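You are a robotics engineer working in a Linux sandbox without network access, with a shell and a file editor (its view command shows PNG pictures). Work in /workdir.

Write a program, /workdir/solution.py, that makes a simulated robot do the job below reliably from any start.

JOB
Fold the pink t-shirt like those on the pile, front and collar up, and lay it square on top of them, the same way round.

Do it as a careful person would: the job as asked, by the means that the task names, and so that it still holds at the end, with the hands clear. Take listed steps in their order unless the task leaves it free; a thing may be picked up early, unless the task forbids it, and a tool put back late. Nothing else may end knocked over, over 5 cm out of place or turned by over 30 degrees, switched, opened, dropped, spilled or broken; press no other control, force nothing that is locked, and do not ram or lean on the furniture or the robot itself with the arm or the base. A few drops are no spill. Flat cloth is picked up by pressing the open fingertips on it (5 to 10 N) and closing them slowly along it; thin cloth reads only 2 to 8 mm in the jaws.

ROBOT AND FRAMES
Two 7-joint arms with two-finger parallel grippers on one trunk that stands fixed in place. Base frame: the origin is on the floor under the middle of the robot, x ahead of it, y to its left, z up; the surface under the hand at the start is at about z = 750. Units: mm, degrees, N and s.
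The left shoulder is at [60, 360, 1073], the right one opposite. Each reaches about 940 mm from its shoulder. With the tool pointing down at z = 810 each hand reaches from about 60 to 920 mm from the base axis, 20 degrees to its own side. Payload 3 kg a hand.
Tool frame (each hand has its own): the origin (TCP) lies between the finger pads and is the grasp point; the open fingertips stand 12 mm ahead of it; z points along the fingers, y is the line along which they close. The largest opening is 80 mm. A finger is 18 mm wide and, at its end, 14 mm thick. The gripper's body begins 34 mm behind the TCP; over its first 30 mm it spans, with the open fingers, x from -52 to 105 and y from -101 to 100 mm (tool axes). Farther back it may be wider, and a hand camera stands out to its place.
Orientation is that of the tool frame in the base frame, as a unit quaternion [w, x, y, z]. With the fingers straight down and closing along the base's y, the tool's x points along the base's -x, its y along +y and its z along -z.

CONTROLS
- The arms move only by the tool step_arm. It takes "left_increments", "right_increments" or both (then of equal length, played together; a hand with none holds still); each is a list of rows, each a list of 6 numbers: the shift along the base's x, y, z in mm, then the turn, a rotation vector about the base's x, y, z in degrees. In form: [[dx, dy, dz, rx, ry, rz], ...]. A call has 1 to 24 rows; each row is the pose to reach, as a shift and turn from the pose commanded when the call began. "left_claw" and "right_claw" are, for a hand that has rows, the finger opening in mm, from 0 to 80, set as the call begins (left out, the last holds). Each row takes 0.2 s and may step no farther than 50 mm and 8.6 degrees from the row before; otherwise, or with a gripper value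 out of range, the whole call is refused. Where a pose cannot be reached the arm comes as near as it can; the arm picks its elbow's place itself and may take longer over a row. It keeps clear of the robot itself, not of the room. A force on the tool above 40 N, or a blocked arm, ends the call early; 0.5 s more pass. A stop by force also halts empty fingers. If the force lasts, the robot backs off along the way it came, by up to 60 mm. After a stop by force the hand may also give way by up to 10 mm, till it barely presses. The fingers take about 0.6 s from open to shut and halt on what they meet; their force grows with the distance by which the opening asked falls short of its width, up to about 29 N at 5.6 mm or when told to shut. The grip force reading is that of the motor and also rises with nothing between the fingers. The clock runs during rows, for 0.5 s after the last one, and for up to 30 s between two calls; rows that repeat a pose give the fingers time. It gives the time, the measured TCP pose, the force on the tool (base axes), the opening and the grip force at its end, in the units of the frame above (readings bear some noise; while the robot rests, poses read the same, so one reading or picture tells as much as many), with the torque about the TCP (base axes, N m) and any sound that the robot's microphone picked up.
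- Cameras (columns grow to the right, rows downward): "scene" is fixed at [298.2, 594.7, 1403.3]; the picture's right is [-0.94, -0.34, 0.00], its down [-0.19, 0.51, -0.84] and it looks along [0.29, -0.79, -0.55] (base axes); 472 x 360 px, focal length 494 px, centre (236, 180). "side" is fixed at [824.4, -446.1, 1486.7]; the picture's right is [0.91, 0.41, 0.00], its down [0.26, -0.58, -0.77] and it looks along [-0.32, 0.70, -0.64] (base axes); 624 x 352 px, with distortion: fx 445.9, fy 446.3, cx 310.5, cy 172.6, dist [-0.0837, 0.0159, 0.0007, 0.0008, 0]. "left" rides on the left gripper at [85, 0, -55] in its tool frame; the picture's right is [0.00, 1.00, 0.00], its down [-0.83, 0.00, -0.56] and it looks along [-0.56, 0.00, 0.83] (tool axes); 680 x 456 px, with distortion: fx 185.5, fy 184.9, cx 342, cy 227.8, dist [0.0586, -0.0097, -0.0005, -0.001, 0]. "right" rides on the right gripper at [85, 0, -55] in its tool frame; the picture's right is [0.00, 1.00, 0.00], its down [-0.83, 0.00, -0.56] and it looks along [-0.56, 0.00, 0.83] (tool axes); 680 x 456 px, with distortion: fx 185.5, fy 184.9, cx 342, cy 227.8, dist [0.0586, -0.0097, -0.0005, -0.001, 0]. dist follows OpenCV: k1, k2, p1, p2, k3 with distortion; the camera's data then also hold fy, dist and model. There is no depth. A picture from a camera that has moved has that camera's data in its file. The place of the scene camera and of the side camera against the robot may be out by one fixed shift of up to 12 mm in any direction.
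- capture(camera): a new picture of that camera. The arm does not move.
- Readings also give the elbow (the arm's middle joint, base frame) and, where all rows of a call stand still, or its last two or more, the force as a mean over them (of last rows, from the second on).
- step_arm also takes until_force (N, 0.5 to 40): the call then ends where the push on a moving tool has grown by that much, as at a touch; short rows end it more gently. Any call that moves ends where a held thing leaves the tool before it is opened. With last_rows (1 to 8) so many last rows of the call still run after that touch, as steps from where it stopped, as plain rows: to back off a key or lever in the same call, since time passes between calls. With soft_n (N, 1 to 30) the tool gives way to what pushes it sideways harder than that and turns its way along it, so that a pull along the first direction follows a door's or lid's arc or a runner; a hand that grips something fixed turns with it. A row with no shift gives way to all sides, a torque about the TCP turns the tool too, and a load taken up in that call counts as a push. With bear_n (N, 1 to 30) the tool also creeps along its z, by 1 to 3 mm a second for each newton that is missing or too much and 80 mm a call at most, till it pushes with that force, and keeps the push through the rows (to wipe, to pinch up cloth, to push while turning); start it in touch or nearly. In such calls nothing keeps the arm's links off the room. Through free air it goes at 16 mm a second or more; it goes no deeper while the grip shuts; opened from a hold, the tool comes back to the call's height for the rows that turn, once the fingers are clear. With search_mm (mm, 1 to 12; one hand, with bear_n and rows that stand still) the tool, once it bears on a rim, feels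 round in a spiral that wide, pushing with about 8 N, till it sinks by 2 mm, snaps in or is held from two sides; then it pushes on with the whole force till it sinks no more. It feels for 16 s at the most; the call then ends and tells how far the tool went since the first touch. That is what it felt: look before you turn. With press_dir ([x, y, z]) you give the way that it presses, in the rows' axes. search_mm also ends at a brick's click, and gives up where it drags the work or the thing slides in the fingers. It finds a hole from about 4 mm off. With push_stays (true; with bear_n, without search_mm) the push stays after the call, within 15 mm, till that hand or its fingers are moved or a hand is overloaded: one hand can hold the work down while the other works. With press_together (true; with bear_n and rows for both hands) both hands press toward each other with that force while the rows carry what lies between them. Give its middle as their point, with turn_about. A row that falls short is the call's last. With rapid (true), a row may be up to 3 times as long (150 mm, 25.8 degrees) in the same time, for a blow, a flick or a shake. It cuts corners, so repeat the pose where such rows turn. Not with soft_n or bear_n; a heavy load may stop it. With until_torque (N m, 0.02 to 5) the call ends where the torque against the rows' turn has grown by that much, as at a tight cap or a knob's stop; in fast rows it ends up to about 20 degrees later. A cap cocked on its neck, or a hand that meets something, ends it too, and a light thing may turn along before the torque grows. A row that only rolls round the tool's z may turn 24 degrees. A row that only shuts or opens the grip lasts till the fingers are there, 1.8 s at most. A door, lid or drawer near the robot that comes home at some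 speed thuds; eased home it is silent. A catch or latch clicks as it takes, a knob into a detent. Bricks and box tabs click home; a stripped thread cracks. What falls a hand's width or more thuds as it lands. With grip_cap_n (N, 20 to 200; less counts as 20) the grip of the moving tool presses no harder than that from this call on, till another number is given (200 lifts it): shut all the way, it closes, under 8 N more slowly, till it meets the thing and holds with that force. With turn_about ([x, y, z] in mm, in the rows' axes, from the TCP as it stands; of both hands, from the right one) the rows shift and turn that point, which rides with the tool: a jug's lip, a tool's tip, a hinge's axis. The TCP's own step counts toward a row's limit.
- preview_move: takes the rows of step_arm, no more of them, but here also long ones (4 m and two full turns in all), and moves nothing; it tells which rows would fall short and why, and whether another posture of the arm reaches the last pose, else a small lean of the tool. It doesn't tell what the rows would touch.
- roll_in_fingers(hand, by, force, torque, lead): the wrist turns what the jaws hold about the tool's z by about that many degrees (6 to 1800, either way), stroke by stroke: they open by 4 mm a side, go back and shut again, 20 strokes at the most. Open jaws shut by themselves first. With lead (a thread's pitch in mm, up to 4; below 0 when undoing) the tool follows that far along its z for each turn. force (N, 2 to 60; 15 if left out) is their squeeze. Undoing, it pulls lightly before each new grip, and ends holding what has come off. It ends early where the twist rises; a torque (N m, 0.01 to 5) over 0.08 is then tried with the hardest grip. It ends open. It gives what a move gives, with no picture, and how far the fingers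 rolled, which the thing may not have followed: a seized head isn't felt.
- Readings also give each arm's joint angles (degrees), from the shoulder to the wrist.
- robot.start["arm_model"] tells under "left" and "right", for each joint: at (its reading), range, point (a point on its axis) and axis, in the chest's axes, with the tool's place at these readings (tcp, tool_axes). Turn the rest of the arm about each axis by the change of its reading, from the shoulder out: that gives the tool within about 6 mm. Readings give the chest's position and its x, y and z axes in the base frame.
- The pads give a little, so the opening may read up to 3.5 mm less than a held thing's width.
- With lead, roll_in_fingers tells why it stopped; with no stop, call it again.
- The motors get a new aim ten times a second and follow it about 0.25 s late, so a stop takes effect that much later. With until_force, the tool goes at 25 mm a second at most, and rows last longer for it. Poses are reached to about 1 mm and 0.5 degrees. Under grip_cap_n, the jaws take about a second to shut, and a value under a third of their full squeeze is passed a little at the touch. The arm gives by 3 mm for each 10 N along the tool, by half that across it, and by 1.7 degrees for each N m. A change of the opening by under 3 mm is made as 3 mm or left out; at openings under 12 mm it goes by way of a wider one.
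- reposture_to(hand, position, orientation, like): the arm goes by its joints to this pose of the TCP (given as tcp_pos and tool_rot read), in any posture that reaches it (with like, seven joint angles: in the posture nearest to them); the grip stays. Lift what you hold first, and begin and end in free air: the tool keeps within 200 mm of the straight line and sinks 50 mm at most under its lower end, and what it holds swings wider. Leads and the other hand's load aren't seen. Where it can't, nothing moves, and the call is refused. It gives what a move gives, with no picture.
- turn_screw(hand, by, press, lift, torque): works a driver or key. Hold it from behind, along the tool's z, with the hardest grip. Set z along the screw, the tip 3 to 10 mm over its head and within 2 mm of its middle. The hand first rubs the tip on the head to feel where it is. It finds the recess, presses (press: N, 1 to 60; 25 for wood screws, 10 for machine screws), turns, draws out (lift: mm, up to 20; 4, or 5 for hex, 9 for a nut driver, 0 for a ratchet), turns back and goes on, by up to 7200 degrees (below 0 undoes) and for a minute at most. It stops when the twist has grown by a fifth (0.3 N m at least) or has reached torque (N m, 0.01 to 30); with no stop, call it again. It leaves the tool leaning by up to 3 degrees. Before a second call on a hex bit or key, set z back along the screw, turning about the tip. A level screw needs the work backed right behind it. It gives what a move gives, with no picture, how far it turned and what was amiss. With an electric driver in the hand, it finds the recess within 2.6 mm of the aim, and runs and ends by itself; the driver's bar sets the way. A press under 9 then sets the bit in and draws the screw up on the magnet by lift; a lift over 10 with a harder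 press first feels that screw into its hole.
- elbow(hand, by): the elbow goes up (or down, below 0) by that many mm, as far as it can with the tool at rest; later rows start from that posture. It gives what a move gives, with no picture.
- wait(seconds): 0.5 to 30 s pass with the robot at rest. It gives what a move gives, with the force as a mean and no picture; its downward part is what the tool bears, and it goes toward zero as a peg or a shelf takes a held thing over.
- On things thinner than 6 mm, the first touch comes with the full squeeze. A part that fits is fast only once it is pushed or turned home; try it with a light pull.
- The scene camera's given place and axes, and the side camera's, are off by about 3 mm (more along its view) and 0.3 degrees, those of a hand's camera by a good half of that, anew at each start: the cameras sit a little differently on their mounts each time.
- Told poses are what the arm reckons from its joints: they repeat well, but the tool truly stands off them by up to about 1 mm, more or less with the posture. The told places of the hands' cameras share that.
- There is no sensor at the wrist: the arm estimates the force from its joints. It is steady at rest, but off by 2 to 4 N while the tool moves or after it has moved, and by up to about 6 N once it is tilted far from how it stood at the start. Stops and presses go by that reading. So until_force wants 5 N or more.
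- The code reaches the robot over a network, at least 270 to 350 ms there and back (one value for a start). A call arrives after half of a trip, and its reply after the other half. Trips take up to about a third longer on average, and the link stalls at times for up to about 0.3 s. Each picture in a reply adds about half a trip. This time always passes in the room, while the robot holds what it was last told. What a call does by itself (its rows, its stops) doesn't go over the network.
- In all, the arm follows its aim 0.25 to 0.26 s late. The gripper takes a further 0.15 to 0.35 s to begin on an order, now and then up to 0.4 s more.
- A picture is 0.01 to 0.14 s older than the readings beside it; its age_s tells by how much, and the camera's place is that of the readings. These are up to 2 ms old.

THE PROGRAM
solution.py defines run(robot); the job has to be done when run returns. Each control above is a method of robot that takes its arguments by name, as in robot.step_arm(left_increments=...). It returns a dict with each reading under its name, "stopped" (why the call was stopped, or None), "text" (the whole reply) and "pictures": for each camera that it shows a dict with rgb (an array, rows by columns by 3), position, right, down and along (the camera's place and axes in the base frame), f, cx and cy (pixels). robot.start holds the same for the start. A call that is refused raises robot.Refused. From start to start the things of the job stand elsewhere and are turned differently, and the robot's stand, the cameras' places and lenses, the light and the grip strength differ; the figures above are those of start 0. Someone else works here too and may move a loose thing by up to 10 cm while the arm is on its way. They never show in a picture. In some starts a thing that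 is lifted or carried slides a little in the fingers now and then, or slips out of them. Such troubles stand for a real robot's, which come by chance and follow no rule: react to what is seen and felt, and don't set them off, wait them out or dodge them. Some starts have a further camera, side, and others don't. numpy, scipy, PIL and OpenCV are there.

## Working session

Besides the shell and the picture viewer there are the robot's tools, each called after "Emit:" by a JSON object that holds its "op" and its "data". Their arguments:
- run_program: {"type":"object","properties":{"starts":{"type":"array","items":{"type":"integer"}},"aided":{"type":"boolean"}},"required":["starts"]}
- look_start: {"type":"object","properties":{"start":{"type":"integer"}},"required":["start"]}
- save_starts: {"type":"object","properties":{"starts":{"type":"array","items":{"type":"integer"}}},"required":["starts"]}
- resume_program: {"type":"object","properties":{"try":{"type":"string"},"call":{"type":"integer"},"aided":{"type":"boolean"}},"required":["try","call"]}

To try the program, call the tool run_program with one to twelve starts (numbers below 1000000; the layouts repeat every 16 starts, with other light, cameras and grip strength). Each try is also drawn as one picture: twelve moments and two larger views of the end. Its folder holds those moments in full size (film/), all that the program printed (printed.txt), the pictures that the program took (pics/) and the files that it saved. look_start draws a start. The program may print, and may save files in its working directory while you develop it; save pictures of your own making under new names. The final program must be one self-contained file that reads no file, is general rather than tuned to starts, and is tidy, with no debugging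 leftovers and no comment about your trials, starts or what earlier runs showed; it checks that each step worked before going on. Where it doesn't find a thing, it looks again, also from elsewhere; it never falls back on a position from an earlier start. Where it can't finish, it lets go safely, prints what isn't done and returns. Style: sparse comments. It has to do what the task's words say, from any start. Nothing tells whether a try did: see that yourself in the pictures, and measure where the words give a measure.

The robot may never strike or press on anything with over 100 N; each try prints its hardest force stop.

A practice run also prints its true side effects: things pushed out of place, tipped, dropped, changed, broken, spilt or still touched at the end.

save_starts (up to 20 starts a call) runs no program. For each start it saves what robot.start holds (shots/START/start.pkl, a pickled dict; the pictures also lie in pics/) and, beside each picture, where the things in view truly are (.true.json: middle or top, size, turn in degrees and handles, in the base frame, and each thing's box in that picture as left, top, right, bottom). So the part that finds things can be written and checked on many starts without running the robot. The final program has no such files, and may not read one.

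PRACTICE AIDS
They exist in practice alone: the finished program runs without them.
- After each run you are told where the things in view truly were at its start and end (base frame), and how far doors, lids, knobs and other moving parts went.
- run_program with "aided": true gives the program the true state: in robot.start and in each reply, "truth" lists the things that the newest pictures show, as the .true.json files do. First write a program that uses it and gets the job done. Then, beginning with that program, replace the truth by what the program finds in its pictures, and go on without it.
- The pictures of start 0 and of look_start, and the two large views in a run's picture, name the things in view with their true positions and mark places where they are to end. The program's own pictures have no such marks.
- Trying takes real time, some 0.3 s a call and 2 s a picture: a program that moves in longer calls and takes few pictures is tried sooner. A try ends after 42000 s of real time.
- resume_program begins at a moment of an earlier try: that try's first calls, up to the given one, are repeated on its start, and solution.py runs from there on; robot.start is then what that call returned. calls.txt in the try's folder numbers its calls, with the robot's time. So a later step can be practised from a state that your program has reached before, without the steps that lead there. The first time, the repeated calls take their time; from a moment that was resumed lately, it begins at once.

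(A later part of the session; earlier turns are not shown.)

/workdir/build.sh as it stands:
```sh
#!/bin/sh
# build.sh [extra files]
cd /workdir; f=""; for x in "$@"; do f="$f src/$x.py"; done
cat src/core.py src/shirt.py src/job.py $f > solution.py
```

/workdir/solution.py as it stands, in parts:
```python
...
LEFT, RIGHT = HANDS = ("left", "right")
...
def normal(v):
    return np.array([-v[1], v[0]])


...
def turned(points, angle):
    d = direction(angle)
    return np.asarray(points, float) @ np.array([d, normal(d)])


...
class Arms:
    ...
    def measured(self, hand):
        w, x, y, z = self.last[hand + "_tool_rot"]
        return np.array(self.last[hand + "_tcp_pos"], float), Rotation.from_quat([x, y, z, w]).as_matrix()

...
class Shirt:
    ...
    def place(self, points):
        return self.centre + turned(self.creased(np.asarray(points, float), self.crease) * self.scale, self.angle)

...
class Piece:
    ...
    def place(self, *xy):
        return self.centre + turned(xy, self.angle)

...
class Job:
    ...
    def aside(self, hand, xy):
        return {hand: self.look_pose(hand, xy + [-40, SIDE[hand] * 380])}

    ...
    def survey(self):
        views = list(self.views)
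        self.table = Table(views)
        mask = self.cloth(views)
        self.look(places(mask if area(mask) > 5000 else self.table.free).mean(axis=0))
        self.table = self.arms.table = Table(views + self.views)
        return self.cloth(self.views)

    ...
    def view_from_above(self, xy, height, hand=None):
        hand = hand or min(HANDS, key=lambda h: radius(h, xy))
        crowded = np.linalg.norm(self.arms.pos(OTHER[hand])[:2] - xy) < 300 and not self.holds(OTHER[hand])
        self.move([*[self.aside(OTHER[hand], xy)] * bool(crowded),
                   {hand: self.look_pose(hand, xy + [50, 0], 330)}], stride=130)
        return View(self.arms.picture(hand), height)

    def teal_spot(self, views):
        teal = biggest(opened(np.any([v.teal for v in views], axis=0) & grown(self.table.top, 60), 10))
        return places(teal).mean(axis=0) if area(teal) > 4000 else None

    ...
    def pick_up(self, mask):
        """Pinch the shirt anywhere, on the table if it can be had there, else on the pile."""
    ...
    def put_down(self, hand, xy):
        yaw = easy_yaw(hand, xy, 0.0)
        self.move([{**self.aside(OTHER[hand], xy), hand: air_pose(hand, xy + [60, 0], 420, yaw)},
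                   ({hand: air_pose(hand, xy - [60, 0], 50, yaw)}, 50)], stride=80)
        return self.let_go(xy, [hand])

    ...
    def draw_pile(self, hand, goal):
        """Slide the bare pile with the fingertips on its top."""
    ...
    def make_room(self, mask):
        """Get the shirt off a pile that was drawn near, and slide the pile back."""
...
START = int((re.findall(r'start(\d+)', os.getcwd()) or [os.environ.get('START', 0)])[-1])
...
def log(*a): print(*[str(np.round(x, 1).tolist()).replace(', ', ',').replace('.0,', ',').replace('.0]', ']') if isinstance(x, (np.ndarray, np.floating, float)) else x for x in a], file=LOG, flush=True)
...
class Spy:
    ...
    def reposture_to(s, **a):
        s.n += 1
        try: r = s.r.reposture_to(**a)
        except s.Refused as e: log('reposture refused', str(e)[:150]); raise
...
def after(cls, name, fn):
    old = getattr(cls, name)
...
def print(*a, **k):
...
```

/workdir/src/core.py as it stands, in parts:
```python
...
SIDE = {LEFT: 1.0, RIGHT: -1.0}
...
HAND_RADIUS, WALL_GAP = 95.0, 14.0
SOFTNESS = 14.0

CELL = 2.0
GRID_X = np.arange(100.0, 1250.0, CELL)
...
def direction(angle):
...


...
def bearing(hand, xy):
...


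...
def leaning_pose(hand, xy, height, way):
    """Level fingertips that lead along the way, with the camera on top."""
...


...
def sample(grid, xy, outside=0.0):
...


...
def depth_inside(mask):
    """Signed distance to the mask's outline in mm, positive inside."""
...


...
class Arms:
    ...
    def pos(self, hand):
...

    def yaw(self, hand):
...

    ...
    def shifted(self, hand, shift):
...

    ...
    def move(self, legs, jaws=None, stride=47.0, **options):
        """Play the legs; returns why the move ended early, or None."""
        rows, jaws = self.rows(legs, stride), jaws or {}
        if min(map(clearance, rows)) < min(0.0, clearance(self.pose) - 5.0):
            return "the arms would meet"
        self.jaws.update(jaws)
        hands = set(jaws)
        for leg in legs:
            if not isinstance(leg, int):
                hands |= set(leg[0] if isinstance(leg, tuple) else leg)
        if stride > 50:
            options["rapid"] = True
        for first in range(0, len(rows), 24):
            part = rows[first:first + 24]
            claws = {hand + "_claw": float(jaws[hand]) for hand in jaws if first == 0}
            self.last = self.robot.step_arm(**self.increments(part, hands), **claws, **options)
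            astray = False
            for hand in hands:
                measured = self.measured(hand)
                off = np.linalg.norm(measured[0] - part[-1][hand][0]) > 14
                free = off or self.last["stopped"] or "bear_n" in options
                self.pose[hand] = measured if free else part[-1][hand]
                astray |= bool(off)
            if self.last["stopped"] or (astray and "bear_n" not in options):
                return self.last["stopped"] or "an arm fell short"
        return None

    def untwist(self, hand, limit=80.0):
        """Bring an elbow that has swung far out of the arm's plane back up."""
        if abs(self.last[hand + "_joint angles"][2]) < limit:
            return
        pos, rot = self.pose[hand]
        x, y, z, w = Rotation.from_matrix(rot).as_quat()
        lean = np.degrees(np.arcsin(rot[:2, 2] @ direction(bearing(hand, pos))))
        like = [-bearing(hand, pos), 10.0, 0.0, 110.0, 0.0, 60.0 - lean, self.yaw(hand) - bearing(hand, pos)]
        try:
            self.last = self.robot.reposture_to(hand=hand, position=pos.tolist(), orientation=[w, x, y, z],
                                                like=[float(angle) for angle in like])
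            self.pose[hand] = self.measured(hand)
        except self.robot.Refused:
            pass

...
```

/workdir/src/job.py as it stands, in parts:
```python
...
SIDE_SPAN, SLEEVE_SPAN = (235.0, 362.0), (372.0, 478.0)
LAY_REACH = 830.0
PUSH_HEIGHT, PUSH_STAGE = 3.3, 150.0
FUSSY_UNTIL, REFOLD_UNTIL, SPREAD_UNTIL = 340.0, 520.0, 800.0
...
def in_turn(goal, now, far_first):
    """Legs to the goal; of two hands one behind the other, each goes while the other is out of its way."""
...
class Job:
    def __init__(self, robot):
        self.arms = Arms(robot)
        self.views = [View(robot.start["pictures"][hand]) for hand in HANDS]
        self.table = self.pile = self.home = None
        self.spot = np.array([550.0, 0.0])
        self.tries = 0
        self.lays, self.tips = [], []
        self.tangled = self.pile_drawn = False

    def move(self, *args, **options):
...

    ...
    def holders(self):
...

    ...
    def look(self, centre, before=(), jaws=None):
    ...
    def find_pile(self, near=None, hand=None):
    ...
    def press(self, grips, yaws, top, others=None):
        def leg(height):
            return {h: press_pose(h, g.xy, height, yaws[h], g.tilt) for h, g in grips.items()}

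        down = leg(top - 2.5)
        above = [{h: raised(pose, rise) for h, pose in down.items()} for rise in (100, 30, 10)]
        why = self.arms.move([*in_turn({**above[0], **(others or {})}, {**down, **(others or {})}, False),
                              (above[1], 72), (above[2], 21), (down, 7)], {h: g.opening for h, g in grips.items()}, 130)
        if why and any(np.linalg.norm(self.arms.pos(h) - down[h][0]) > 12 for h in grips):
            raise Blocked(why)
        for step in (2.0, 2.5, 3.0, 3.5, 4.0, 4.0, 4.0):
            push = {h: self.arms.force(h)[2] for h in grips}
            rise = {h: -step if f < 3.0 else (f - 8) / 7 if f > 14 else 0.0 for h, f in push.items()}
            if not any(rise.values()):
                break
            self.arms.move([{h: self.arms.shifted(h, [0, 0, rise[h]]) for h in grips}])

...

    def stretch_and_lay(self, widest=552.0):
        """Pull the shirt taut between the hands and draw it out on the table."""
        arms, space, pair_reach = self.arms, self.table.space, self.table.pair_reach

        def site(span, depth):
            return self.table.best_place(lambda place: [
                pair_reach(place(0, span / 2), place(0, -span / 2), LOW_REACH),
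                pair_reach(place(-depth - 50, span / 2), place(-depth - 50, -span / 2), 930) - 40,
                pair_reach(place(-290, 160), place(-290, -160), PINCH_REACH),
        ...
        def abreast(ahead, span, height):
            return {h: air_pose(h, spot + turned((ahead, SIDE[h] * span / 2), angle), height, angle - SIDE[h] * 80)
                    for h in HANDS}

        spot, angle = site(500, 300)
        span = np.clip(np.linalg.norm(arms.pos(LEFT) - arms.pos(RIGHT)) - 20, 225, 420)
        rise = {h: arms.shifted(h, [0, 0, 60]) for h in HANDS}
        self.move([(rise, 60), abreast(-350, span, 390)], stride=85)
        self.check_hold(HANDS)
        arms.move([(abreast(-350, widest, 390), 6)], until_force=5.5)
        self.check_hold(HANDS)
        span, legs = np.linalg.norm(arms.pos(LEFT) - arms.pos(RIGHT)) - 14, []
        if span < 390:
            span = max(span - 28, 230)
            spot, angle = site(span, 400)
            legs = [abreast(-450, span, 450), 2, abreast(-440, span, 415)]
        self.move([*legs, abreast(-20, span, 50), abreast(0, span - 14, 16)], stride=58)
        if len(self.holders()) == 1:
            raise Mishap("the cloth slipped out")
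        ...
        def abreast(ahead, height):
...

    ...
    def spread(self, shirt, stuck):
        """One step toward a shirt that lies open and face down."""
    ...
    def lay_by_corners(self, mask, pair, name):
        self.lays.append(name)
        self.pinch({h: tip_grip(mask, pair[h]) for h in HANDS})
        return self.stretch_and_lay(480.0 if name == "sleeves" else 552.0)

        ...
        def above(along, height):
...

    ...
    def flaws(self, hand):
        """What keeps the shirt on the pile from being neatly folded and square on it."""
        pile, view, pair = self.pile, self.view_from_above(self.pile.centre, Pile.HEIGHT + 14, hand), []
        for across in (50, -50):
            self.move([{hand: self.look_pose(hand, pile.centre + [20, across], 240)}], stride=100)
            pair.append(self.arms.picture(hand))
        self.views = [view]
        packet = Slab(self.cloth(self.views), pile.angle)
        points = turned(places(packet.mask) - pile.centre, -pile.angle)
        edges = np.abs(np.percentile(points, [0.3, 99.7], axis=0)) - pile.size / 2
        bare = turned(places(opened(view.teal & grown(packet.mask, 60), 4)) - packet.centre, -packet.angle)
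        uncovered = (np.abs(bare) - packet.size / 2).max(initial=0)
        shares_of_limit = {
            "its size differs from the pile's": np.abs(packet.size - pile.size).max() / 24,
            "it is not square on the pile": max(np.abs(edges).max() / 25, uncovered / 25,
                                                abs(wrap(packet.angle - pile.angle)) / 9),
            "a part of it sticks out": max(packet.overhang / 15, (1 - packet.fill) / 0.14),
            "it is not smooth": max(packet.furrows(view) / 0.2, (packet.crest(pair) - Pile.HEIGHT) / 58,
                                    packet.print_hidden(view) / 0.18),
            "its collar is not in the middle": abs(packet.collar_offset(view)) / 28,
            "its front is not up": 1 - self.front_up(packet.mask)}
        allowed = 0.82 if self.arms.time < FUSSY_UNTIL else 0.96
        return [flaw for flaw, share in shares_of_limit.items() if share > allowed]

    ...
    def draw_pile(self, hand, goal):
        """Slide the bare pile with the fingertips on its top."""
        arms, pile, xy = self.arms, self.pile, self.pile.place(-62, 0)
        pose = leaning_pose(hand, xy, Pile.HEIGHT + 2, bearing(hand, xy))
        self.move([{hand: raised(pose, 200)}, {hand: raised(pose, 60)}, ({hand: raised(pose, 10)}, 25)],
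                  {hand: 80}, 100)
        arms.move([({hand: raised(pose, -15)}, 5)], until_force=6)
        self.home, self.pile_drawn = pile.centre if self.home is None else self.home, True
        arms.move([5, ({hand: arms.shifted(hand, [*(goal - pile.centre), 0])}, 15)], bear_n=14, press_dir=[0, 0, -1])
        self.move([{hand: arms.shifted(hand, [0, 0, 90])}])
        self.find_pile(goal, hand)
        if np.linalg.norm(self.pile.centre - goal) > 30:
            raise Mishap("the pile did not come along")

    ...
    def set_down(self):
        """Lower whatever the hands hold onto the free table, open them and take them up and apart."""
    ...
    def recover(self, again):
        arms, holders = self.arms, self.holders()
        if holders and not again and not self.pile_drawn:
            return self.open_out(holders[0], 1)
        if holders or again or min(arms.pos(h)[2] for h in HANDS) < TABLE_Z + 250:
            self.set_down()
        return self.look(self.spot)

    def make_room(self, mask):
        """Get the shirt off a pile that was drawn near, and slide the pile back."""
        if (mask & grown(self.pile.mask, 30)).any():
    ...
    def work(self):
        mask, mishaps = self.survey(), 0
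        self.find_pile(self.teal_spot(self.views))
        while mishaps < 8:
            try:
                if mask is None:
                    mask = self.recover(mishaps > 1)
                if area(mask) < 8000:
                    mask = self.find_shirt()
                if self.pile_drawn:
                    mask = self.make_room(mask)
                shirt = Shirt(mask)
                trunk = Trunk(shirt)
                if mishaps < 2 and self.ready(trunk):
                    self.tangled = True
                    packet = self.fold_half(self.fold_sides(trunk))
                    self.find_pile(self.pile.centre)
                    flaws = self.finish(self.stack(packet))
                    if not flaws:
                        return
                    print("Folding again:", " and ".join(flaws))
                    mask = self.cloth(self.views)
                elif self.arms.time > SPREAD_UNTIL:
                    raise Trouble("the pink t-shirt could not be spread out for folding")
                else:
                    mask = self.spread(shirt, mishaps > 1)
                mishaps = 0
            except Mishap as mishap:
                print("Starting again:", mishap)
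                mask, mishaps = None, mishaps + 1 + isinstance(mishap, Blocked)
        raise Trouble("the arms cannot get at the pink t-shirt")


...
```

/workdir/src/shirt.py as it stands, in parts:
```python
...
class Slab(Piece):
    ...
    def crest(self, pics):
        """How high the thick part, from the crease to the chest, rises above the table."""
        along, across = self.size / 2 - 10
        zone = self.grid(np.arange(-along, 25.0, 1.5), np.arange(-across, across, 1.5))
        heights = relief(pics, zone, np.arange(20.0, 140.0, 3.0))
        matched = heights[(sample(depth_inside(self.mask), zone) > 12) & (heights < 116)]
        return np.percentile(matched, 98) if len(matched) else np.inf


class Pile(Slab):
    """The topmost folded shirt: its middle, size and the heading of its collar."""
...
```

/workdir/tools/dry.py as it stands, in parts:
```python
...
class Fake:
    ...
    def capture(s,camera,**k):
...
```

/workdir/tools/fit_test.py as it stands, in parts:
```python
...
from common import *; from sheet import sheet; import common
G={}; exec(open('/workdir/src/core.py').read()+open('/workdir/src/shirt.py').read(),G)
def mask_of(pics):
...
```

```bash
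cd /workdir; for n in core shirt job; do cp src/$n.py src/${n}_031.py; done; python - <<'E'
def edit(p,pairs):
    s=open(p).read()
    for a,b in pairs:
        assert s.count(a)==1,(p,a,s.count(a)); s=s.replace(a,b)
    open(p,'w').write(s)
edit('src/shirt.py',[("""        matched = heights[(sample(depth_inside(self.mask), zone) > 12) & (heights < 116)]
""","""        jumps = ndimage.binary_dilation(ndimage.morphological_gradient(heights, size=3) > 10, iterations=10)
        matched = heights[(sample(depth_inside(self.mask), zone) > 12) & (heights < 116) & ~jumps]
""")])
edit('src/core.py',[('''        """Bring an elbow that has swung far out of the arm's plane back up."""
        if abs(self.last[hand + "_joint angles"][2]) < limit:
            return
''','''        """Bring an arm whose elbow or wrist has swung far out of its plane back to the plain posture."""
        joints = self.last[hand + "_joint angles"]
        if max(abs(joints[2]), abs(joints[4])) < limit:
            return
'''),("""        lean = np.degrees(np.arcsin(rot[:2, 2] @ direction(bearing(hand, pos))))
        like = [-bearing(hand, pos), 10.0, 0.0, 110.0, 0.0, 60.0 - lean, self.yaw(hand) - bearing(hand, pos)]
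""","""        outward = bearing(hand, pos)
        lean = np.degrees(np.arcsin(rot[:2, 2] @ direction(outward)))
        like = [-SIDE[hand] * outward, 10.0, 0.0, 110.0, 0.0, 60.0 - lean, SIDE[hand] * (self.yaw(hand) - outward)]
""")])
edit('src/job.py',[
("""LAY_REACH = 830.0
""","""# The widest stretch between two corners: as a rule, and once the cloth has slipped.
STRETCH = {"diagonal": (552.0, 505.0), "sleeves": (480.0, 462.0), "corners": (552.0, 335.0)}
LAY_REACH = 830.0
"""),
("self.tangled = self.pile_drawn = False","self.tangled = self.slipped = self.pile_drawn = False"),
("""    def stretch_and_lay(self, widest=552.0):""","""    def stretch_and_lay(self, pair="diagonal"):"""),
("""        arms.move([(abreast(-350, widest, 390), 6)], until_force=5.5)
""","""        arms.move([(abreast(-350, STRETCH[pair][self.slipped], 390), 6)], until_force=5.5)
        self.slipped |= len(self.holders()) < 2
"""),
("""        return self.stretch_and_lay(480.0 if name == "sleeves" else 552.0)""","""        return self.stretch_and_lay(name)"""),
("""        why = self.arms.move([*in_turn({**above[0], **(others or {})}, {**down, **(others or {})}, False),
                              (above[1], 72), (above[2], 21), (down, 7)], {h: g.opening for h, g in grips.items()}, 130)
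        if why and""","""        descent = [(above[1], 72), (above[2], 21), (down, 7)]
        why = self.arms.move([*in_turn({**above[0], **(others or {})}, {**down, **(others or {})}, False), *descent],
                             {h: g.opening for h, g in grips.items()}, 130)
        if why == FELL_SHORT and all(30 < np.linalg.norm(self.arms.pos(h) - down[h][0]) < 125 for h in grips):
            why = self.arms.move(descent)
        if why and"""),
("""        pose = leaning_pose(hand, xy, Pile.HEIGHT + 2, bearing(hand, xy))
""","""        way = SIDE[hand] * max(SIDE[hand] * bearing(hand, spot) for spot in (xy, xy + goal - pile.centre))
        pose = leaning_pose(hand, xy, Pile.HEIGHT + 2, way)
"""),
("""        self.move([{hand: arms.shifted(hand, [0, 0, 90])}])
        self.find_pile(goal, hand)""","""        self.move([{hand: arms.shifted(hand, [0, 0, 90])}])
        arms.untwist(hand)
        self.find_pile(goal, hand)"""),
("""            self.set_down()
        return self.look(self.spot)
""","""            self.set_down()
            for hand in HANDS:
                arms.untwist(hand, 40.0)
        return self.look(self.spot)
"""),
("while mishaps < 8:","while mishaps < 13:"),
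("self.recover(mishaps > 1)","self.recover(mishaps > 2)"),
("if mishaps < 2 and self.ready","if mishaps < 3 and self.ready"),
("self.spread(shirt, mishaps > 1)","self.spread(shirt, mishaps > 2)"),
("mishaps + 1 + isinstance(mishap, Blocked)","mishaps + (3 if isinstance(mishap, Blocked) else 1)"),
("(packet.crest(pair) - Pile.HEIGHT) / 58","(packet.crest(pair) - Pile.HEIGHT) / 60"),
])
edit('src/core.py',[("""SOFTNESS = 14.0
""","""SOFTNESS = 14.0
FELL_SHORT = "an arm fell short"
"""),('''or "an arm fell short"''','''or FELL_SHORT''')])
E
cat src/shear.py; cat src/inject.py
```

```text
def piles(s, cam, home):
    T = {t['name'][7:11]: t for t in s.arms.robot.capture(camera=cam)['truth'] if 'folded' in t['name']}
    f = lambda t: '%d,%d,%d' % (*turned(np.array(t['centre'][:2]) - home, -46).round(), t['yaw'] + 44)
    return ' '.join(k[0] + ':' + f(t) for k, t in sorted(T.items()))
def setup(spy):
    k = START // 16; far = START % 16 == 4
    home = [958, -53] if far else [887, -124]
    after(Job, 'push_pile', lambda s, r, *a: log('  PUSH', a[0], np.round(s.arms.last[r + '_joint angles']), piles(s, r, home)))
    def work(s):
        mask = s.survey(); s.find_pile(s.teal_spot(s.views))
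        s.put_down(s.pick_up(mask), s.pile.place(130, 640))
        for cycle in range(3):
            s.find_pile(s.pile.centre)
            s.move([s.aside(LEFT, s.pile.centre + [0, 200])], stride=130)
            s.draw_pile(RIGHT, s.pile.centre + normal(s.table.back) * (278 if far else 195))
            log('PUSH dragged', piles(s, RIGHT, home))
            if cycle == k % 3:
                s.make_room(np.zeros_like(mask)); s.find_pile(s.pile.centre); builtins.print('drag', piles(s, RIGHT, home))
            else:
                s.move([s.aside(RIGHT, s.pile.centre)], stride=130)
                if k > 2: s.move([{LEFT: air_pose(LEFT, s.pile.centre, 200, easy_yaw(LEFT, s.pile.centre, s.pile.angle))}], stride=100)
                s.views = [s.view_from_above(s.pile.centre, 54, LEFT)]
                s.return_pile(); builtins.print('push', piles(s, LEFT, home))
    Job.work = work; spy.cap = 230

_setup = setup
def setup(spy):
    _setup(spy); spy.cap = 215 if START >= 16 else 175
    if START < 16: return
    old, seen = Job.check_hold, []
    def check_hold(s, hands):
        w = traceback.extract_stack()[-2].name; want = ['lay_by_hem', 'stretch_and_lay', 'stack'][START // 16 - 1]
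        if w == want and not seen: seen.append(1); raise Blocked('injected')
        old(s, hands)
    Job.check_hold = check_hold
    cl = Job.cloth
    def cloth(s, views):
        if 'recover' in [f.name for f in traceback.extract_stack()]: return drawn(s.table.roomy_place(s.spot) + [(90, 90), (90, -90), (-90, -90), (-90, 90)])
        return cl(s, views)
    Job.cloth = cloth
```

```bash
cd /workdir; cat > src/flip.py <<'E'

def piles(s, cam, home):
    T = {t['name'][7:11]: t for t in s.arms.robot.capture(camera=cam)['truth'] if 'folded' in t['name']}
    f = lambda t: '%d,%d,%d' % (*turned(np.array(t['centre'][:2]) - home, -46).round(), t['yaw'] + 44)
    return ' '.join(k[0] + ':' + f(t) for k, t in sorted(T.items()))
def setup(spy):
    k = START // 16; far = START % 16 == 4
    home = [958, -53] if far else [887, -124]
    J = lambda a, h: np.round(a.last[h + '_joint angles'])
    after(Arms, 'move', lambda a, r, *x: log('     J', J(a, LEFT), J(a, RIGHT), r or ''))
    def flip(s):
        a = s.arms; pose = leaning_pose(RIGHT, s.home + [-50, -40], 130, bearing(RIGHT, s.home)); s.move([{RIGHT: pose}], stride=100)
        pos, rot = pose; x, y, z, w = Rotation.from_matrix(rot).as_quat(); like = J(a, RIGHT)
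        like[4:] = [[-150, -20, -30], [150, -20, 30], [-100, -15, -80]][k % 3]
        try: a.last = a.robot.reposture_to(hand=RIGHT, position=pos.tolist(), orientation=[w, x, y, z], like=[float(v) for v in like]); a.pose[RIGHT] = a.measured(RIGHT)
        except spy.Refused: pass
        builtins.print('flipped', J(a, RIGHT))
        try: s.view_from_above(s.home, 32, RIGHT); builtins.print('no trouble', J(a, RIGHT))
        except Mishap as m:
            builtins.print(m, J(a, RIGHT))
            try: s.recover(True); builtins.print('recovered', J(a, RIGHT))
            except Mishap as m: builtins.print('STUCK', m, J(a, RIGHT))
    def work(s):
        mask = s.survey(); s.find_pile(s.teal_spot(s.views))
        s.put_down(s.pick_up(mask), s.pile.place(130, 640))
        for cycle in range(3):
            s.find_pile(s.pile.centre)
            s.move([s.aside(LEFT, s.pile.centre + [0, 200])], stride=130)
            s.draw_pile(RIGHT, s.home + normal(s.table.back) * (278 if far else 205) if cycle else s.pile.centre + normal(s.table.back) * (278 if far else 205))
            s.look(s.pile.place(0, 280))
            s.make_room(np.zeros_like(mask)); s.find_pile(s.pile.centre); builtins.print('drag', piles(s, RIGHT, home))
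        flip(s)
    Job.work = work; spy.cap = 260
E
./build.sh debug var1 ghost; for n in 4 36 1; do timeout 300 python tools/dry.py $n | grep -v "^#" | tail -3; done; ./build.sh debug flip; python -m pyflakes solution.py 2>&1 | head
```

```text
  FLAWS []
done
done 150 3
  place 15.6 [740,-30] 120.0
cap
cap 176 3
  FLAWS []
done
done 113 2
python3.13: No module named pyflakes
```

Emit:
{"op": "run_program", "data": {"starts": [4,8,20,24,36,40,52,56,68,72,84,88], "aided": true}}

```text
start 4: the program ran to its end; ended at 71 s after 34 calls; force stops 0; side effects: none; picture: runs/032_start4/film.png
truly, at the start (base frame, mm): pink t-shirt middle [727.0, 237.0, 772.0], its own corners (two of the hem, then the upper outer ends) [[698.0, 190.0, 753.0], [727.0, 244.0, 752.0], [789.0, 204.0, 751.0], [626.0, 308.0, 752.0]], the middle of its top edge [745.0, 292.0, 752.0], 22% lying open; folded teal t-shirt middle [958.0, -53.0, 781.0], turned -44.0 degrees; folded cream t-shirt middle [962.0, -43.0, 760.0], turned -46.0 degrees
truly, at the end (base frame, mm): pink t-shirt middle [577.0, 479.0, 778.0], its own corners (two of the hem, then the upper outer ends) [[566.0, 483.0, 766.0], [602.0, 466.0, 781.0], [677.0, 439.0, 751.0], [532.0, 437.0, 751.0]], the middle of its top edge [581.0, 474.0, 752.0], 18% lying open; light switch rocker middle [838.0, 697.0, 1193.0], turned to 7.0 degrees (shut -7.0, open 7.0)
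truly, parts that move: light switch rocker turns from -7 (shut) to 7 (open) degrees: 7 at the start, 7 to 7 on the way, 7 at the end; door lever turns from 0 (shut) to 40 (open) degrees: -0 at the start, -0 to -0 on the way, -0 at the end
crash 71 356

start 8: the program ran to its end; ended at 198 s after 102 calls; force stops 0; side effects: none; picture: runs/032_start8/film.png
truly, at the start (base frame, mm): pink t-shirt middle [642.0, 240.0, 772.0], its own corners (two of the hem, then the upper outer ends) [[606.0, 198.0, 753.0], [644.0, 247.0, 752.0], [698.0, 198.0, 751.0], [554.0, 326.0, 751.0]], the middle of its top edge [669.0, 292.0, 752.0], 22% lying open; folded teal t-shirt middle [887.0, -124.0, 781.0], turned -44.0 degrees; folded cream t-shirt middle [891.0, -114.0, 760.0], turned -46.0 degrees
truly, at the end (base frame, mm): pink t-shirt middle [491.0, 385.0, 774.0], its own corners (two of the hem, then the upper outer ends) [[468.0, 404.0, 761.0], [515.0, 412.0, 752.0], [542.0, 331.0, 751.0], [428.0, 432.0, 751.0]], the middle of its top edge [560.0, 418.0, 752.0], 21% lying open
truly, parts that move: door lever turns from 0 (shut) to 40 (open) degrees: -0 at the start, -0 to -0 on the way, -0 at the end
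drag c:11,10,-2 t:2,6,1
drag c:11,9,-1 t:1,4,1
drag c:9,10,-2 t:0,6,1
flipped [  21.   63.  -24.   50. -137.  -29.  -28.]
an arm fell short [  18.   64.  -16.   43. -154.  -32.  -10.]
recovered [36. 19. -0. 78.  7. 93. 35.]
done 197 515

start 20: the program ran to its end; ended at 73 s after 34 calls; force stops 0; side effects: none; picture: runs/032_start20/film.png
truly, at the start (base frame, mm): pink t-shirt middle [727.0, 237.0, 772.0], its own corners (two of the hem, then the upper outer ends) [[698.0, 190.0, 753.0], [727.0, 244.0, 752.0], [789.0, 204.0, 751.0], [626.0, 308.0, 752.0]], the middle of its top edge [745.0, 292.0, 752.0], 22% lying open
truly, at the end (base frame, mm): pink t-shirt middle [566.0, 464.0, 778.0], its own corners (two of the hem, then the upper outer ends) [[564.0, 495.0, 762.0], [592.0, 498.0, 751.0], [600.0, 401.0, 751.0], [507.0, 485.0, 751.0]], the middle of its top edge [640.0, 486.0, 752.0], 20% lying open
truly, parts that move: door lever turns from 0 (shut) to 40 (open) degrees: -0 at the start, -0 to -0 on the way, -0 at the end
crash 72 546

start 24: the program ran to its end; ended at 198 s after 102 calls; force stops 0; side effects: none; picture: runs/032_start24/film.png
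truly, at the start (base frame, mm): pink t-shirt middle [642.0, 240.0, 772.0], its own corners (two of the hem, then the upper outer ends) [[606.0, 198.0, 753.0], [644.0, 247.0, 752.0], [698.0, 198.0, 751.0], [554.0, 326.0, 751.0]], the middle of its top edge [669.0, 292.0, 752.0], 22% lying open
truly, at the end (base frame, mm): pink t-shirt middle [498.0, 392.0, 778.0], its own corners (two of the hem, then the upper outer ends) [[458.0, 399.0, 759.0], [527.0, 419.0, 754.0], [527.0, 352.0, 751.0], [464.0, 446.0, 751.0]], the middle of its top edge [574.0, 411.0, 752.0], 21% lying open
truly, parts that move: door lever turns from 0 (shut) to 40 (open) degrees: -0 at the start, -0 to -0 on the way, -0 at the end
drag c:10,8,-2 t:0,4,0
drag c:10,8,-2 t:0,4,1
drag c:9,8,-2 t:-1,4,1
flipped [ -0.  66.  40.  52. 122. -32.  29.]
an arm fell short [  9.  65.  16.  40. 161. -34.  14.]
recovered [38. 19. -3. 78.  8. 93. 35.]
done 197 448

start 36: the program ran to its end; ended at 181 s after 97 calls; force stops 0; side effects: none; picture: runs/032_start36/film.png
truly, at the start (base frame, mm): pink t-shirt middle [727.0, 237.0, 772.0], its own corners (two of the hem, then the upper outer ends) [[698.0, 190.0, 753.0], [727.0, 244.0, 752.0], [789.0, 204.0, 751.0], [626.0, 308.0, 752.0]], the middle of its top edge [745.0, 292.0, 752.0], 22% lying open; folded teal t-shirt middle [958.0, -53.0, 781.0], turned -44.0 degrees; light switch rocker middle [838.0, 697.0, 1193.0], turned to 7.0 degrees (shut -7.0, open 7.0); folded cream t-shirt middle [962.0, -43.0, 760.0], turned -46.0 degrees
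truly, at the end (base frame, mm): pink t-shirt middle [567.0, 462.0, 778.0], its own corners (two of the hem, then the upper outer ends) [[563.0, 493.0, 763.0], [581.0, 490.0, 755.0], [604.0, 389.0, 751.0], [512.0, 484.0, 751.0]], the middle of its top edge [628.0, 484.0, 752.0], 21% lying open; light switch rocker middle [838.0, 697.0, 1193.0], turned to 7.0 degrees (shut -7.0, open 7.0); folded teal t-shirt middle [953.0, -51.0, 781.0], turned -44.0 degrees; folded cream t-shirt middle [955.0, -42.0, 760.0], turned -46.0 degrees
truly, parts that move: light switch rocker turns from -7 (shut) to 7 (open) degrees: 7 at the start, 7 to 7 on the way, 7 at the end; door lever turns from 0 (shut) to 40 (open) degrees: -0 at the start, -0 to -0 on the way, -0 at the end
drag c:8,8,-2 t:-1,4,0
drag c:7,8,-2 t:-1,4,0
drag c:6,10,-2 t:-2,5,0
flipped [ -12.   75.   50.   60.  -80.   25. -144.]
no trouble [ -4.  50.  44.  50. -28.  93.  28.]
done 180 471

start 40: the program ran to its end; ended at 189 s after 96 calls; force stops 0; side effects: none; picture: runs/032_start40/film.png
truly, at the start (base frame, mm): pink t-shirt middle [642.0, 240.0, 772.0], its own corners (two of the hem, then the upper outer ends) [[606.0, 198.0, 753.0], [644.0, 247.0, 752.0], [698.0, 198.0, 751.0], [554.0, 326.0, 751.0]], the middle of its top edge [669.0, 292.0, 752.0], 22% lying open
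truly, at the end (base frame, mm): pink t-shirt middle [498.0, 406.0, 777.0], its own corners (two of the hem, then the upper outer ends) [[478.0, 389.0, 761.0], [523.0, 381.0, 769.0], [626.0, 405.0, 751.0], [469.0, 358.0, 751.0]], the middle of its top edge [515.0, 418.0, 752.0], 20% lying open; folded teal t-shirt middle [888.0, -121.0, 781.0], turned -43.0 degrees; folded cream t-shirt middle [891.0, -111.0, 760.0], turned -46.0 degrees
truly, parts that move: door lever turns from 0 (shut) to 40 (open) degrees: -0 at the start, -0 to -0 on the way, -0 at the end
drag c:12,6,-2 t:3,1,0
drag c:12,6,-2 t:3,1,1
drag c:12,6,-2 t:3,1,1
flipped [  -4.   49.   15.   88.  -67.    1. -128.]
no trouble [ 8. 43. 11. 51. -4. 89. 17.]
done 188 457

start 52: the program ran to its end; ended at 186 s after 96 calls; force stops 0; side effects: none; picture: runs/032_start52/film.png
truly, at the start (base frame, mm): pink t-shirt middle [727.0, 237.0, 772.0], its own corners (two of the hem, then the upper outer ends) [[698.0, 190.0, 753.0], [727.0, 244.0, 752.0], [789.0, 204.0, 751.0], [626.0, 308.0, 752.0]], the middle of its top edge [745.0, 292.0, 752.0], 22% lying open
truly, at the end (base frame, mm): pink t-shirt middle [575.0, 469.0, 779.0], its own corners (two of the hem, then the upper outer ends) [[581.0, 505.0, 760.0], [600.0, 490.0, 751.0], [616.0, 389.0, 751.0], [502.0, 481.0, 751.0]], the middle of its top edge [647.0, 483.0, 753.0], 19% lying open; folded teal t-shirt middle [957.0, -54.0, 781.0], turned -43.0 degrees; folded cream t-shirt middle [959.0, -45.0, 760.0], turned -46.0 degrees
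truly, parts that move: door lever turns from 0 (shut) to 40 (open) degrees: -0 at the start, -0 to -0 on the way, -0 at the end
drag c:9,6,-2 t:-1,1,1
drag c:8,5,-2 t:-1,1,1
drag c:6,5,-2 t:-1,0,1
flipped [  -8.   72.   42.   60.  -71.   22. -147.]
no trouble [  2.  46.  29.  49. -17.  91.  24.]
done 185 475

start 56: the program ran to its end; ended at 196 s after 102 calls; force stops 0; side effects: none; picture: runs/032_start56/film.png
truly, at the start (base frame, mm): pink t-shirt middle [642.0, 240.0, 772.0], its own corners (two of the hem, then the upper outer ends) [[606.0, 198.0, 753.0], [644.0, 247.0, 752.0], [698.0, 198.0, 751.0], [554.0, 326.0, 751.0]], the middle of its top edge [669.0, 292.0, 752.0], 22% lying open; folded teal t-shirt middle [887.0, -124.0, 781.0], turned -44.0 degrees; folded cream t-shirt middle [891.0, -114.0, 760.0], turned -46.0 degrees
truly, at the end (base frame, mm): pink t-shirt middle [500.0, 420.0, 779.0], its own corners (two of the hem, then the upper outer ends) [[449.0, 408.0, 756.0], [543.0, 372.0, 762.0], [614.0, 370.0, 751.0], [410.0, 461.0, 751.0]], the middle of its top edge [528.0, 429.0, 752.0], 19% lying open
truly, parts that move: door lever turns from 0 (shut) to 40 (open) degrees: -0 at the start, -0 to -0 on the way, -0 at the end
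drag c:17,7,-2 t:7,3,1
drag c:17,5,-2 t:8,2,1
drag c:16,5,-2 t:6,1,1
flipped [  22.   65.  -27.   47. -135.  -31.  -27.]
an arm fell short [  16.   66.  -10.   39. -162.  -33.   -7.]
recovered [38. 21. -2. 76.  7. 94. 36.]
done 194 448

start 68: the program ran to its end; ended at 160 s after 84 calls; force stops 0; side effects: none; picture: runs/032_start68/film.png
truly, at the start (base frame, mm): pink t-shirt middle [727.0, 237.0, 772.0], its own corners (two of the hem, then the upper outer ends) [[698.0, 190.0, 753.0], [727.0, 244.0, 752.0], [789.0, 204.0, 751.0], [626.0, 308.0, 752.0]], the middle of its top edge [745.0, 292.0, 752.0], 22% lying open
truly, at the end (base frame, mm): pink t-shirt middle [576.0, 461.0, 776.0], its own corners (two of the hem, then the upper outer ends) [[548.0, 483.0, 762.0], [602.0, 490.0, 752.0], [620.0, 393.0, 751.0], [530.0, 502.0, 751.0]], the middle of its top edge [648.0, 492.0, 752.0], 21% lying open; folded teal t-shirt middle [955.0, -53.0, 781.0], turned -43.0 degrees; folded cream t-shirt middle [957.0, -44.0, 760.0], turned -46.0 degrees; black press plate middle [1110.0, -269.0, 765.0], turned -45.0 degrees; perforated press basket middle [1177.0, -180.0, 775.0], turned -45.0 degrees; pomegranate half middle [1043.0, -350.0, 763.0], turned -45.0 degrees; white drain disc middle [1153.0, -368.0, 754.0], turned -45.0 degrees; steel juice pan middle [1247.0, -274.0, 760.0], turned -45.0 degrees
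truly, parts that move: door lever turns from 0 (shut) to 40 (open) degrees: -0 at the start, -0 to -0 on the way, -0 at the end
drag c:7,7,-2 t:-2,2,1
drag c:5,6,-2 t:-3,1,1
crash 160 418

start 72: the program ran to its end; ended at 208 s after 102 calls; force stops 0; side effects: none; picture: runs/032_start72/film.png
truly, at the start (base frame, mm): pink t-shirt middle [642.0, 240.0, 772.0], its own corners (two of the hem, then the upper outer ends) [[606.0, 198.0, 753.0], [644.0, 247.0, 752.0], [698.0, 198.0, 751.0], [554.0, 326.0, 751.0]], the middle of its top edge [669.0, 292.0, 752.0], 22% lying open
truly, at the end (base frame, mm): pink t-shirt middle [502.0, 391.0, 775.0], its own corners (two of the hem, then the upper outer ends) [[480.0, 407.0, 752.0], [523.0, 407.0, 751.0], [555.0, 327.0, 751.0], [434.0, 433.0, 751.0]], the middle of its top edge [571.0, 414.0, 753.0], 21% lying open
truly, parts that move: door lever turns from 0 (shut) to 40 (open) degrees: -0 at the start, -0 to -0 on the way, -0 at the end
drag c:9,2,-2 t:1,-2,1
drag c:10,1,-2 t:1,-2,1
drag c:10,4,-1 t:1,-1,2
flipped [  0.  66.  38.  49. 125. -32.  26.]
an arm fell short [  8.  66.  19.  40. 156. -33.  13.]
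recovered [36. 20. -0. 77.  7. 93. 35.]
done 206 520

start 84: the program ran to its end; ended at 195 s after 97 calls; force stops 0; side effects: none; picture: runs/032_start84/film.png
truly, at the start (base frame, mm): pink t-shirt middle [727.0, 237.0, 772.0], its own corners (two of the hem, then the upper outer ends) [[698.0, 190.0, 753.0], [727.0, 244.0, 752.0], [789.0, 204.0, 751.0], [626.0, 308.0, 752.0]], the middle of its top edge [745.0, 292.0, 752.0], 22% lying open
truly, at the end (base frame, mm): pink t-shirt middle [563.0, 463.0, 777.0], its own corners (two of the hem, then the upper outer ends) [[562.0, 482.0, 752.0], [596.0, 493.0, 752.0], [613.0, 394.0, 751.0], [465.0, 465.0, 751.0]], the middle of its top edge [641.0, 485.0, 753.0], 19% lying open; folded teal t-shirt middle [955.0, -49.0, 781.0], turned -43.0 degrees; folded cream t-shirt middle [958.0, -40.0, 760.0], turned -46.0 degrees
truly, parts that move: door lever turns from 0 (shut) to 40 (open) degrees: -0 at the start, -0 to -0 on the way, -0 at the end
drag c:11,9,-2 t:1,4,1
drag c:9,8,-2 t:0,4,1
drag c:9,9,-2 t:1,5,1
flipped [  -8.   72.   42.   60.  -70.   22. -147.]
no trouble [  2.  47.  29.  48. -17.  92.  24.]
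done 194 484

start 88: the program ran to its end; ended at 185 s after 96 calls; force stops 0; side effects: none; picture: runs/032_start88/film.png
truly, at the start (base frame, mm): pink t-shirt middle [642.0, 240.0, 772.0], its own corners (two of the hem, then the upper outer ends) [[606.0, 198.0, 753.0], [644.0, 247.0, 752.0], [698.0, 198.0, 751.0], [554.0, 326.0, 751.0]], the middle of its top edge [669.0, 292.0, 752.0], 22% lying open; folded teal t-shirt middle [887.0, -124.0, 781.0], turned -44.0 degrees; light switch rocker middle [768.0, 626.0, 1193.0], turned to 7.0 degrees (shut -7.0, open 7.0); folded cream t-shirt middle [891.0, -114.0, 760.0], turned -46.0 degrees
truly, at the end (base frame, mm): pink t-shirt middle [500.0, 392.0, 778.0], its own corners (two of the hem, then the upper outer ends) [[459.0, 402.0, 752.0], [526.0, 414.0, 752.0], [523.0, 353.0, 751.0], [466.0, 459.0, 751.0]], the middle of its top edge [574.0, 404.0, 752.0], 19% lying open; light switch rocker middle [768.0, 626.0, 1193.0], turned to 7.0 degrees (shut -7.0, open 7.0); folded teal t-shirt middle [886.0, -121.0, 781.0], turned -42.0 degrees; folded cream t-shirt middle [889.0, -111.0, 760.0], turned -45.0 degrees
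truly, parts that move: light switch rocker turns from -7 (shut) to 7 (open) degrees: 7 at the start, 7 to 7 on the way, 7 at the end; door lever turns from 0 (shut) to 40 (open) degrees: -0 at the start, -0 to -0 on the way, -0 at the end
drag c:11,7,-2 t:1,3,1
drag c:11,7,-2 t:1,3,1
drag c:11,8,-1 t:1,3,2
flipped [  -5.   49.   16.   88.  -68.    2. -128.]
no trouble [ 8. 44. 11. 50. -5. 90. 17.]
done 185 452
```

```bash
cd /workdir; for s in 4 20 68; do echo == $s; grep -B16 -A22 Traceback runs/032_start$s/log.txt | grep -v "^    \(r =\|try\|\^\|~\)" | cut -c1-190 | grep -v "File\|\^\^"; done
```

```text
== 4
#27 make_room t=52.0 +2.2 3r 1s l [722,522,1162] f[0,-2,-1] g46.1 j3=-1 
     J [-12,35,-2,52,-1,102,-14] [22,33,-19,59,11,101,5] 
#28 draw_pile<make_room t=56.6 +4.6 15r 3s r [708,94,806] f[0,-1,-2] g79.9 j3=-24 
     J [-12,36,-2,52,-1,102,-13] [50,58,-24,86,-45,-3,-107] 
#29 draw_pile<make_room t=57.9 +1.3 5r 2s r [708,95,804] f[-1,0,-1] g79.9 j3=-24 stopped in row 3 (right hand): the force on the tool changed by as much as was asked; the commanded pose now 
     J [-12,36,-2,52,-1,102,-14] [50,59,-24,85,-45,-3,-107] stopped in row 3 (right hand): the force on the tool changed by as much as was asked; the commanded pose now lies on the row's lin
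#30 draw_pile<make_room t=63.6 +5.7 24r 10s r [902,-97,799] f[-8,6,14] g79.8 j3=18 
     J [-12,36,-2,52,-1,102,-14] [6,79,18,50,-42,11,-156] 
#31 draw_pile<make_room t=64.9 +1.3 2r 2s r [901,-102,878] f[-1,0,-1] g79.9 j3=20 
     J [-12,36,-2,52,-1,102,-14] [3,67,20,61,-42,14,-155] 
#32 view_from_above<find_pile t=67.9 +3.0 11r 2s r [765,-138,1081] f[-1,0,-1] g79.9 j3=0 
     J [-12,36,-2,52,-1,102,-14] [16,41,0,56,4,86,16] 
#33 cap right [[566,483,766],[602,466,781],[677,439,751],[532,437,751]] neck [581,474,752] open 0.18 top 835.0
  PILE [951.3,-51.6] angle 48.5 LxW 208.5 174.8
#34 look<make_room t=70.9 +3.0 3r 1s l [570,509,1161] f[0,-1,1] g46.1 j3=-2 | r [571,142,1150] f[-2,1,0] g79.9 j3=7 
     J [-12,2,-3,101,-3,89,-15] [37,36,8,55,4,91,44] an arm fell short
Traceback (most recent call last):
<run_path>.Blocked: an arm fell short

crash
== 20
#27 make_room t=53.4 +2.1 3r 1s l [722,524,1162] f[0,1,0] g46.1 j3=5 
     J [-16,35,6,53,-6,102,-12] [23,34,-20,58,12,101,6] 
#28 draw_pile<make_room t=57.3 +3.9 15r 2s r [708,98,807] f[-2,0,2] g80.0 j3=-24 
     J [-16,35,6,53,-6,102,-12] [51,59,-24,86,-41,-3,-110] 
#29 draw_pile<make_room t=58.6 +1.3 5r 2s r [708,97,806] f[0,1,-1] g80.0 j3=-24 stopped in row 2 (right hand): the force on the tool changed by as much as was asked; the commanded pose now l
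     J [-16,35,6,53,-6,102,-12] [51,59,-24,86,-41,-3,-110] stopped in row 2 (right hand): the force on the tool changed by as much as was asked; the commanded pose now lies on the row's line
#30 draw_pile<make_room t=64.2 +5.6 24r 7s r [901,-94,800] f[-6,6,15] g79.7 j3=16 
     J [-16,35,6,53,-6,102,-12] [7,79,17,50,-40,10,-157] 
#31 draw_pile<make_room t=66.3 +2.1 2r 2s r [901,-99,879] f[-2,1,-1] g80.0 j3=19 
     J [-16,35,6,53,-6,102,-12] [4,67,19,61,-41,14,-156] 
#32 view_from_above<find_pile t=69.5 +3.2 11r 1s r [764,-138,1081] f[-1,0,-1] g80.0 j3=-1 
     J [-16,35,6,53,-6,102,-12] [18,41,-2,57,4,85,16] 
#33 cap right [[564,495,762],[592,498,751],[600,401,751],[507,485,751]] neck [640,486,752] open 0.2 top 844.0
  PILE [952.9,-50.8] angle 48.6 LxW 210.3 175.9
#34 look<make_room t=72.4 +2.9 3r 1s l [570,515,1161] f[-3,1,-1] g46.1 j3=4 | r [572,146,1150] f[-1,0,-1] g80.0 j3=6 
     J [-20,2,5,100,-4,89,-15] [38,34,6,58,4,88,44] an arm fell short
Traceback (most recent call last):
<run_path>.Blocked: an arm fell short

crash
== 68
#75 look t=141.2 +2.2 2r 1s l [574,515,1163] f[0,1,0] g45.6 j3=0 | r [570,156,1154] f[0,1,0] g80.0 j3=-16 
     J [-16,3,0,100,-2,88,-15] [52,38,-16,53,18,92,39] 
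#77 cap right [[548,483,762],[602,490,752],[620,393,751],[530,502,751]] neck [648,492,752] open 0.21 top 831.0
#78 view_from_above<find_pile t=145.6 +4.4 8r 2s l [772,158,1092] f[-1,0,0] g45.6 j3=11 | r [724,-231,1153] f[0,-1,1] g80.0 j3=-25 
     J [9,42,11,53,-4,88,18] [25,37,-26,54,16,103,4] 
  PILE [768.6,147.6] angle 47.8 LxW 211.7 176.4
#80 make_room t=147.6 +2.0 3r 1s l [729,528,1162] f[-1,0,1] g45.6 j3=3 
     J [-15,34,3,55,-4,98,-13] [25,37,-26,54,16,103,4] 
#81 draw_pile<make_room t=152.2 +4.6 15r 3s r [715,102,807] f[0,0,-2] g80.0 j3=-24 
     J [-15,34,3,54,-4,98,-13] [51,60,-24,85,-32,-3,-119] 
#82 draw_pile<make_room t=153.4 +1.2 5r 1s r [715,102,806] f[0,0,-1] g80.0 j3=-24 stopped in row 2 (right hand): the force on the tool changed by as much as was asked; the commanded pose now
     J [-15,34,3,54,-4,98,-13] [51,60,-24,85,-32,-3,-118] stopped in row 2 (right hand): the force on the tool changed by as much as was asked; the commanded pose now lies on the row's line,
#83 draw_pile<make_room t=159.1 +5.7 24r 9s r [904,-96,799] f[-4,5,14] g80.0 j3=14 
     J [-15,34,3,54,-4,98,-13] [8,79,15,49,-35,10,-160] 
#84 draw_pile<make_room t=160.3 +1.2 2r 2s r [902,-99,876] f[1,0,-1] g80.0 j3=16 
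     J [-15,34,3,54,-4,98,-13] [6,67,16,60,-36,13,-158] an arm fell short
Traceback (most recent call last):
<run_path>.Blocked: an arm fell short

crash
```

```bash
cd /workdir; python - <<'E'
import glob,re,numpy as np,collections
for pat in ('runs/02[013]_*','runs/031*'):
    C=collections.Counter(); D=collections.Counter()
    for f in sorted(glob.glob(pat+'/log.txt')):
        drawn=False
        for l in open(f):
            if 'draw_pile' in l: drawn=True
            if re.match(r'#\d+ look',l):
                for h,p in re.findall(r'([lr]) (\[\S+\]) f',l):
                    (D if drawn and h=='r' else C)[eval(p)[2]-1162]+=1
    print(pat,'plain',sorted(C.items())); print('   right after a drag',sorted(D.items()))
E
grep -h "stopped in" runs/031_start2[23]*/log.txt | head -0; python - <<'E'
import re,glob,collections
C=collections.Counter()
for f in glob.glob('/workdir/runs/0*/printed.txt'):
    for m in re.findall(r'the commanded pose[^\n;]*',open(f).read()): C[m[:160]]+=1
print(C.most_common(8))
E
```

```text
runs/02[013]_* plain [(-4, 1), (-3, 5), (-2, 34), (-1, 163), (0, 314), (1, 92), (2, 16), (3, 3), (4, 4), (5, 1), (6, 1)]
   right after a drag []
runs/031* plain [(-2, 2), (-1, 53), (0, 181), (1, 39), (2, 11), (100, 1), (192, 1), (207, 1)]
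   right after a drag [(-173, 1), (-133, 1), (-102, 1), (-10, 5), (-9, 3), (-8, 9), (-7, 2), (-6, 6), (-5, 3), (-1, 7), (0, 15), (1, 4)]
[('the commanded pose is now the measured one', 6), ("the commanded pose now lies on the row's line, as far along as the tool got [] {'left_tcp_pos': [601.0, 59.9, 779.4], 'left_force': [-1.2, 0.2, 4.0], 'left_fing", 1)]
```

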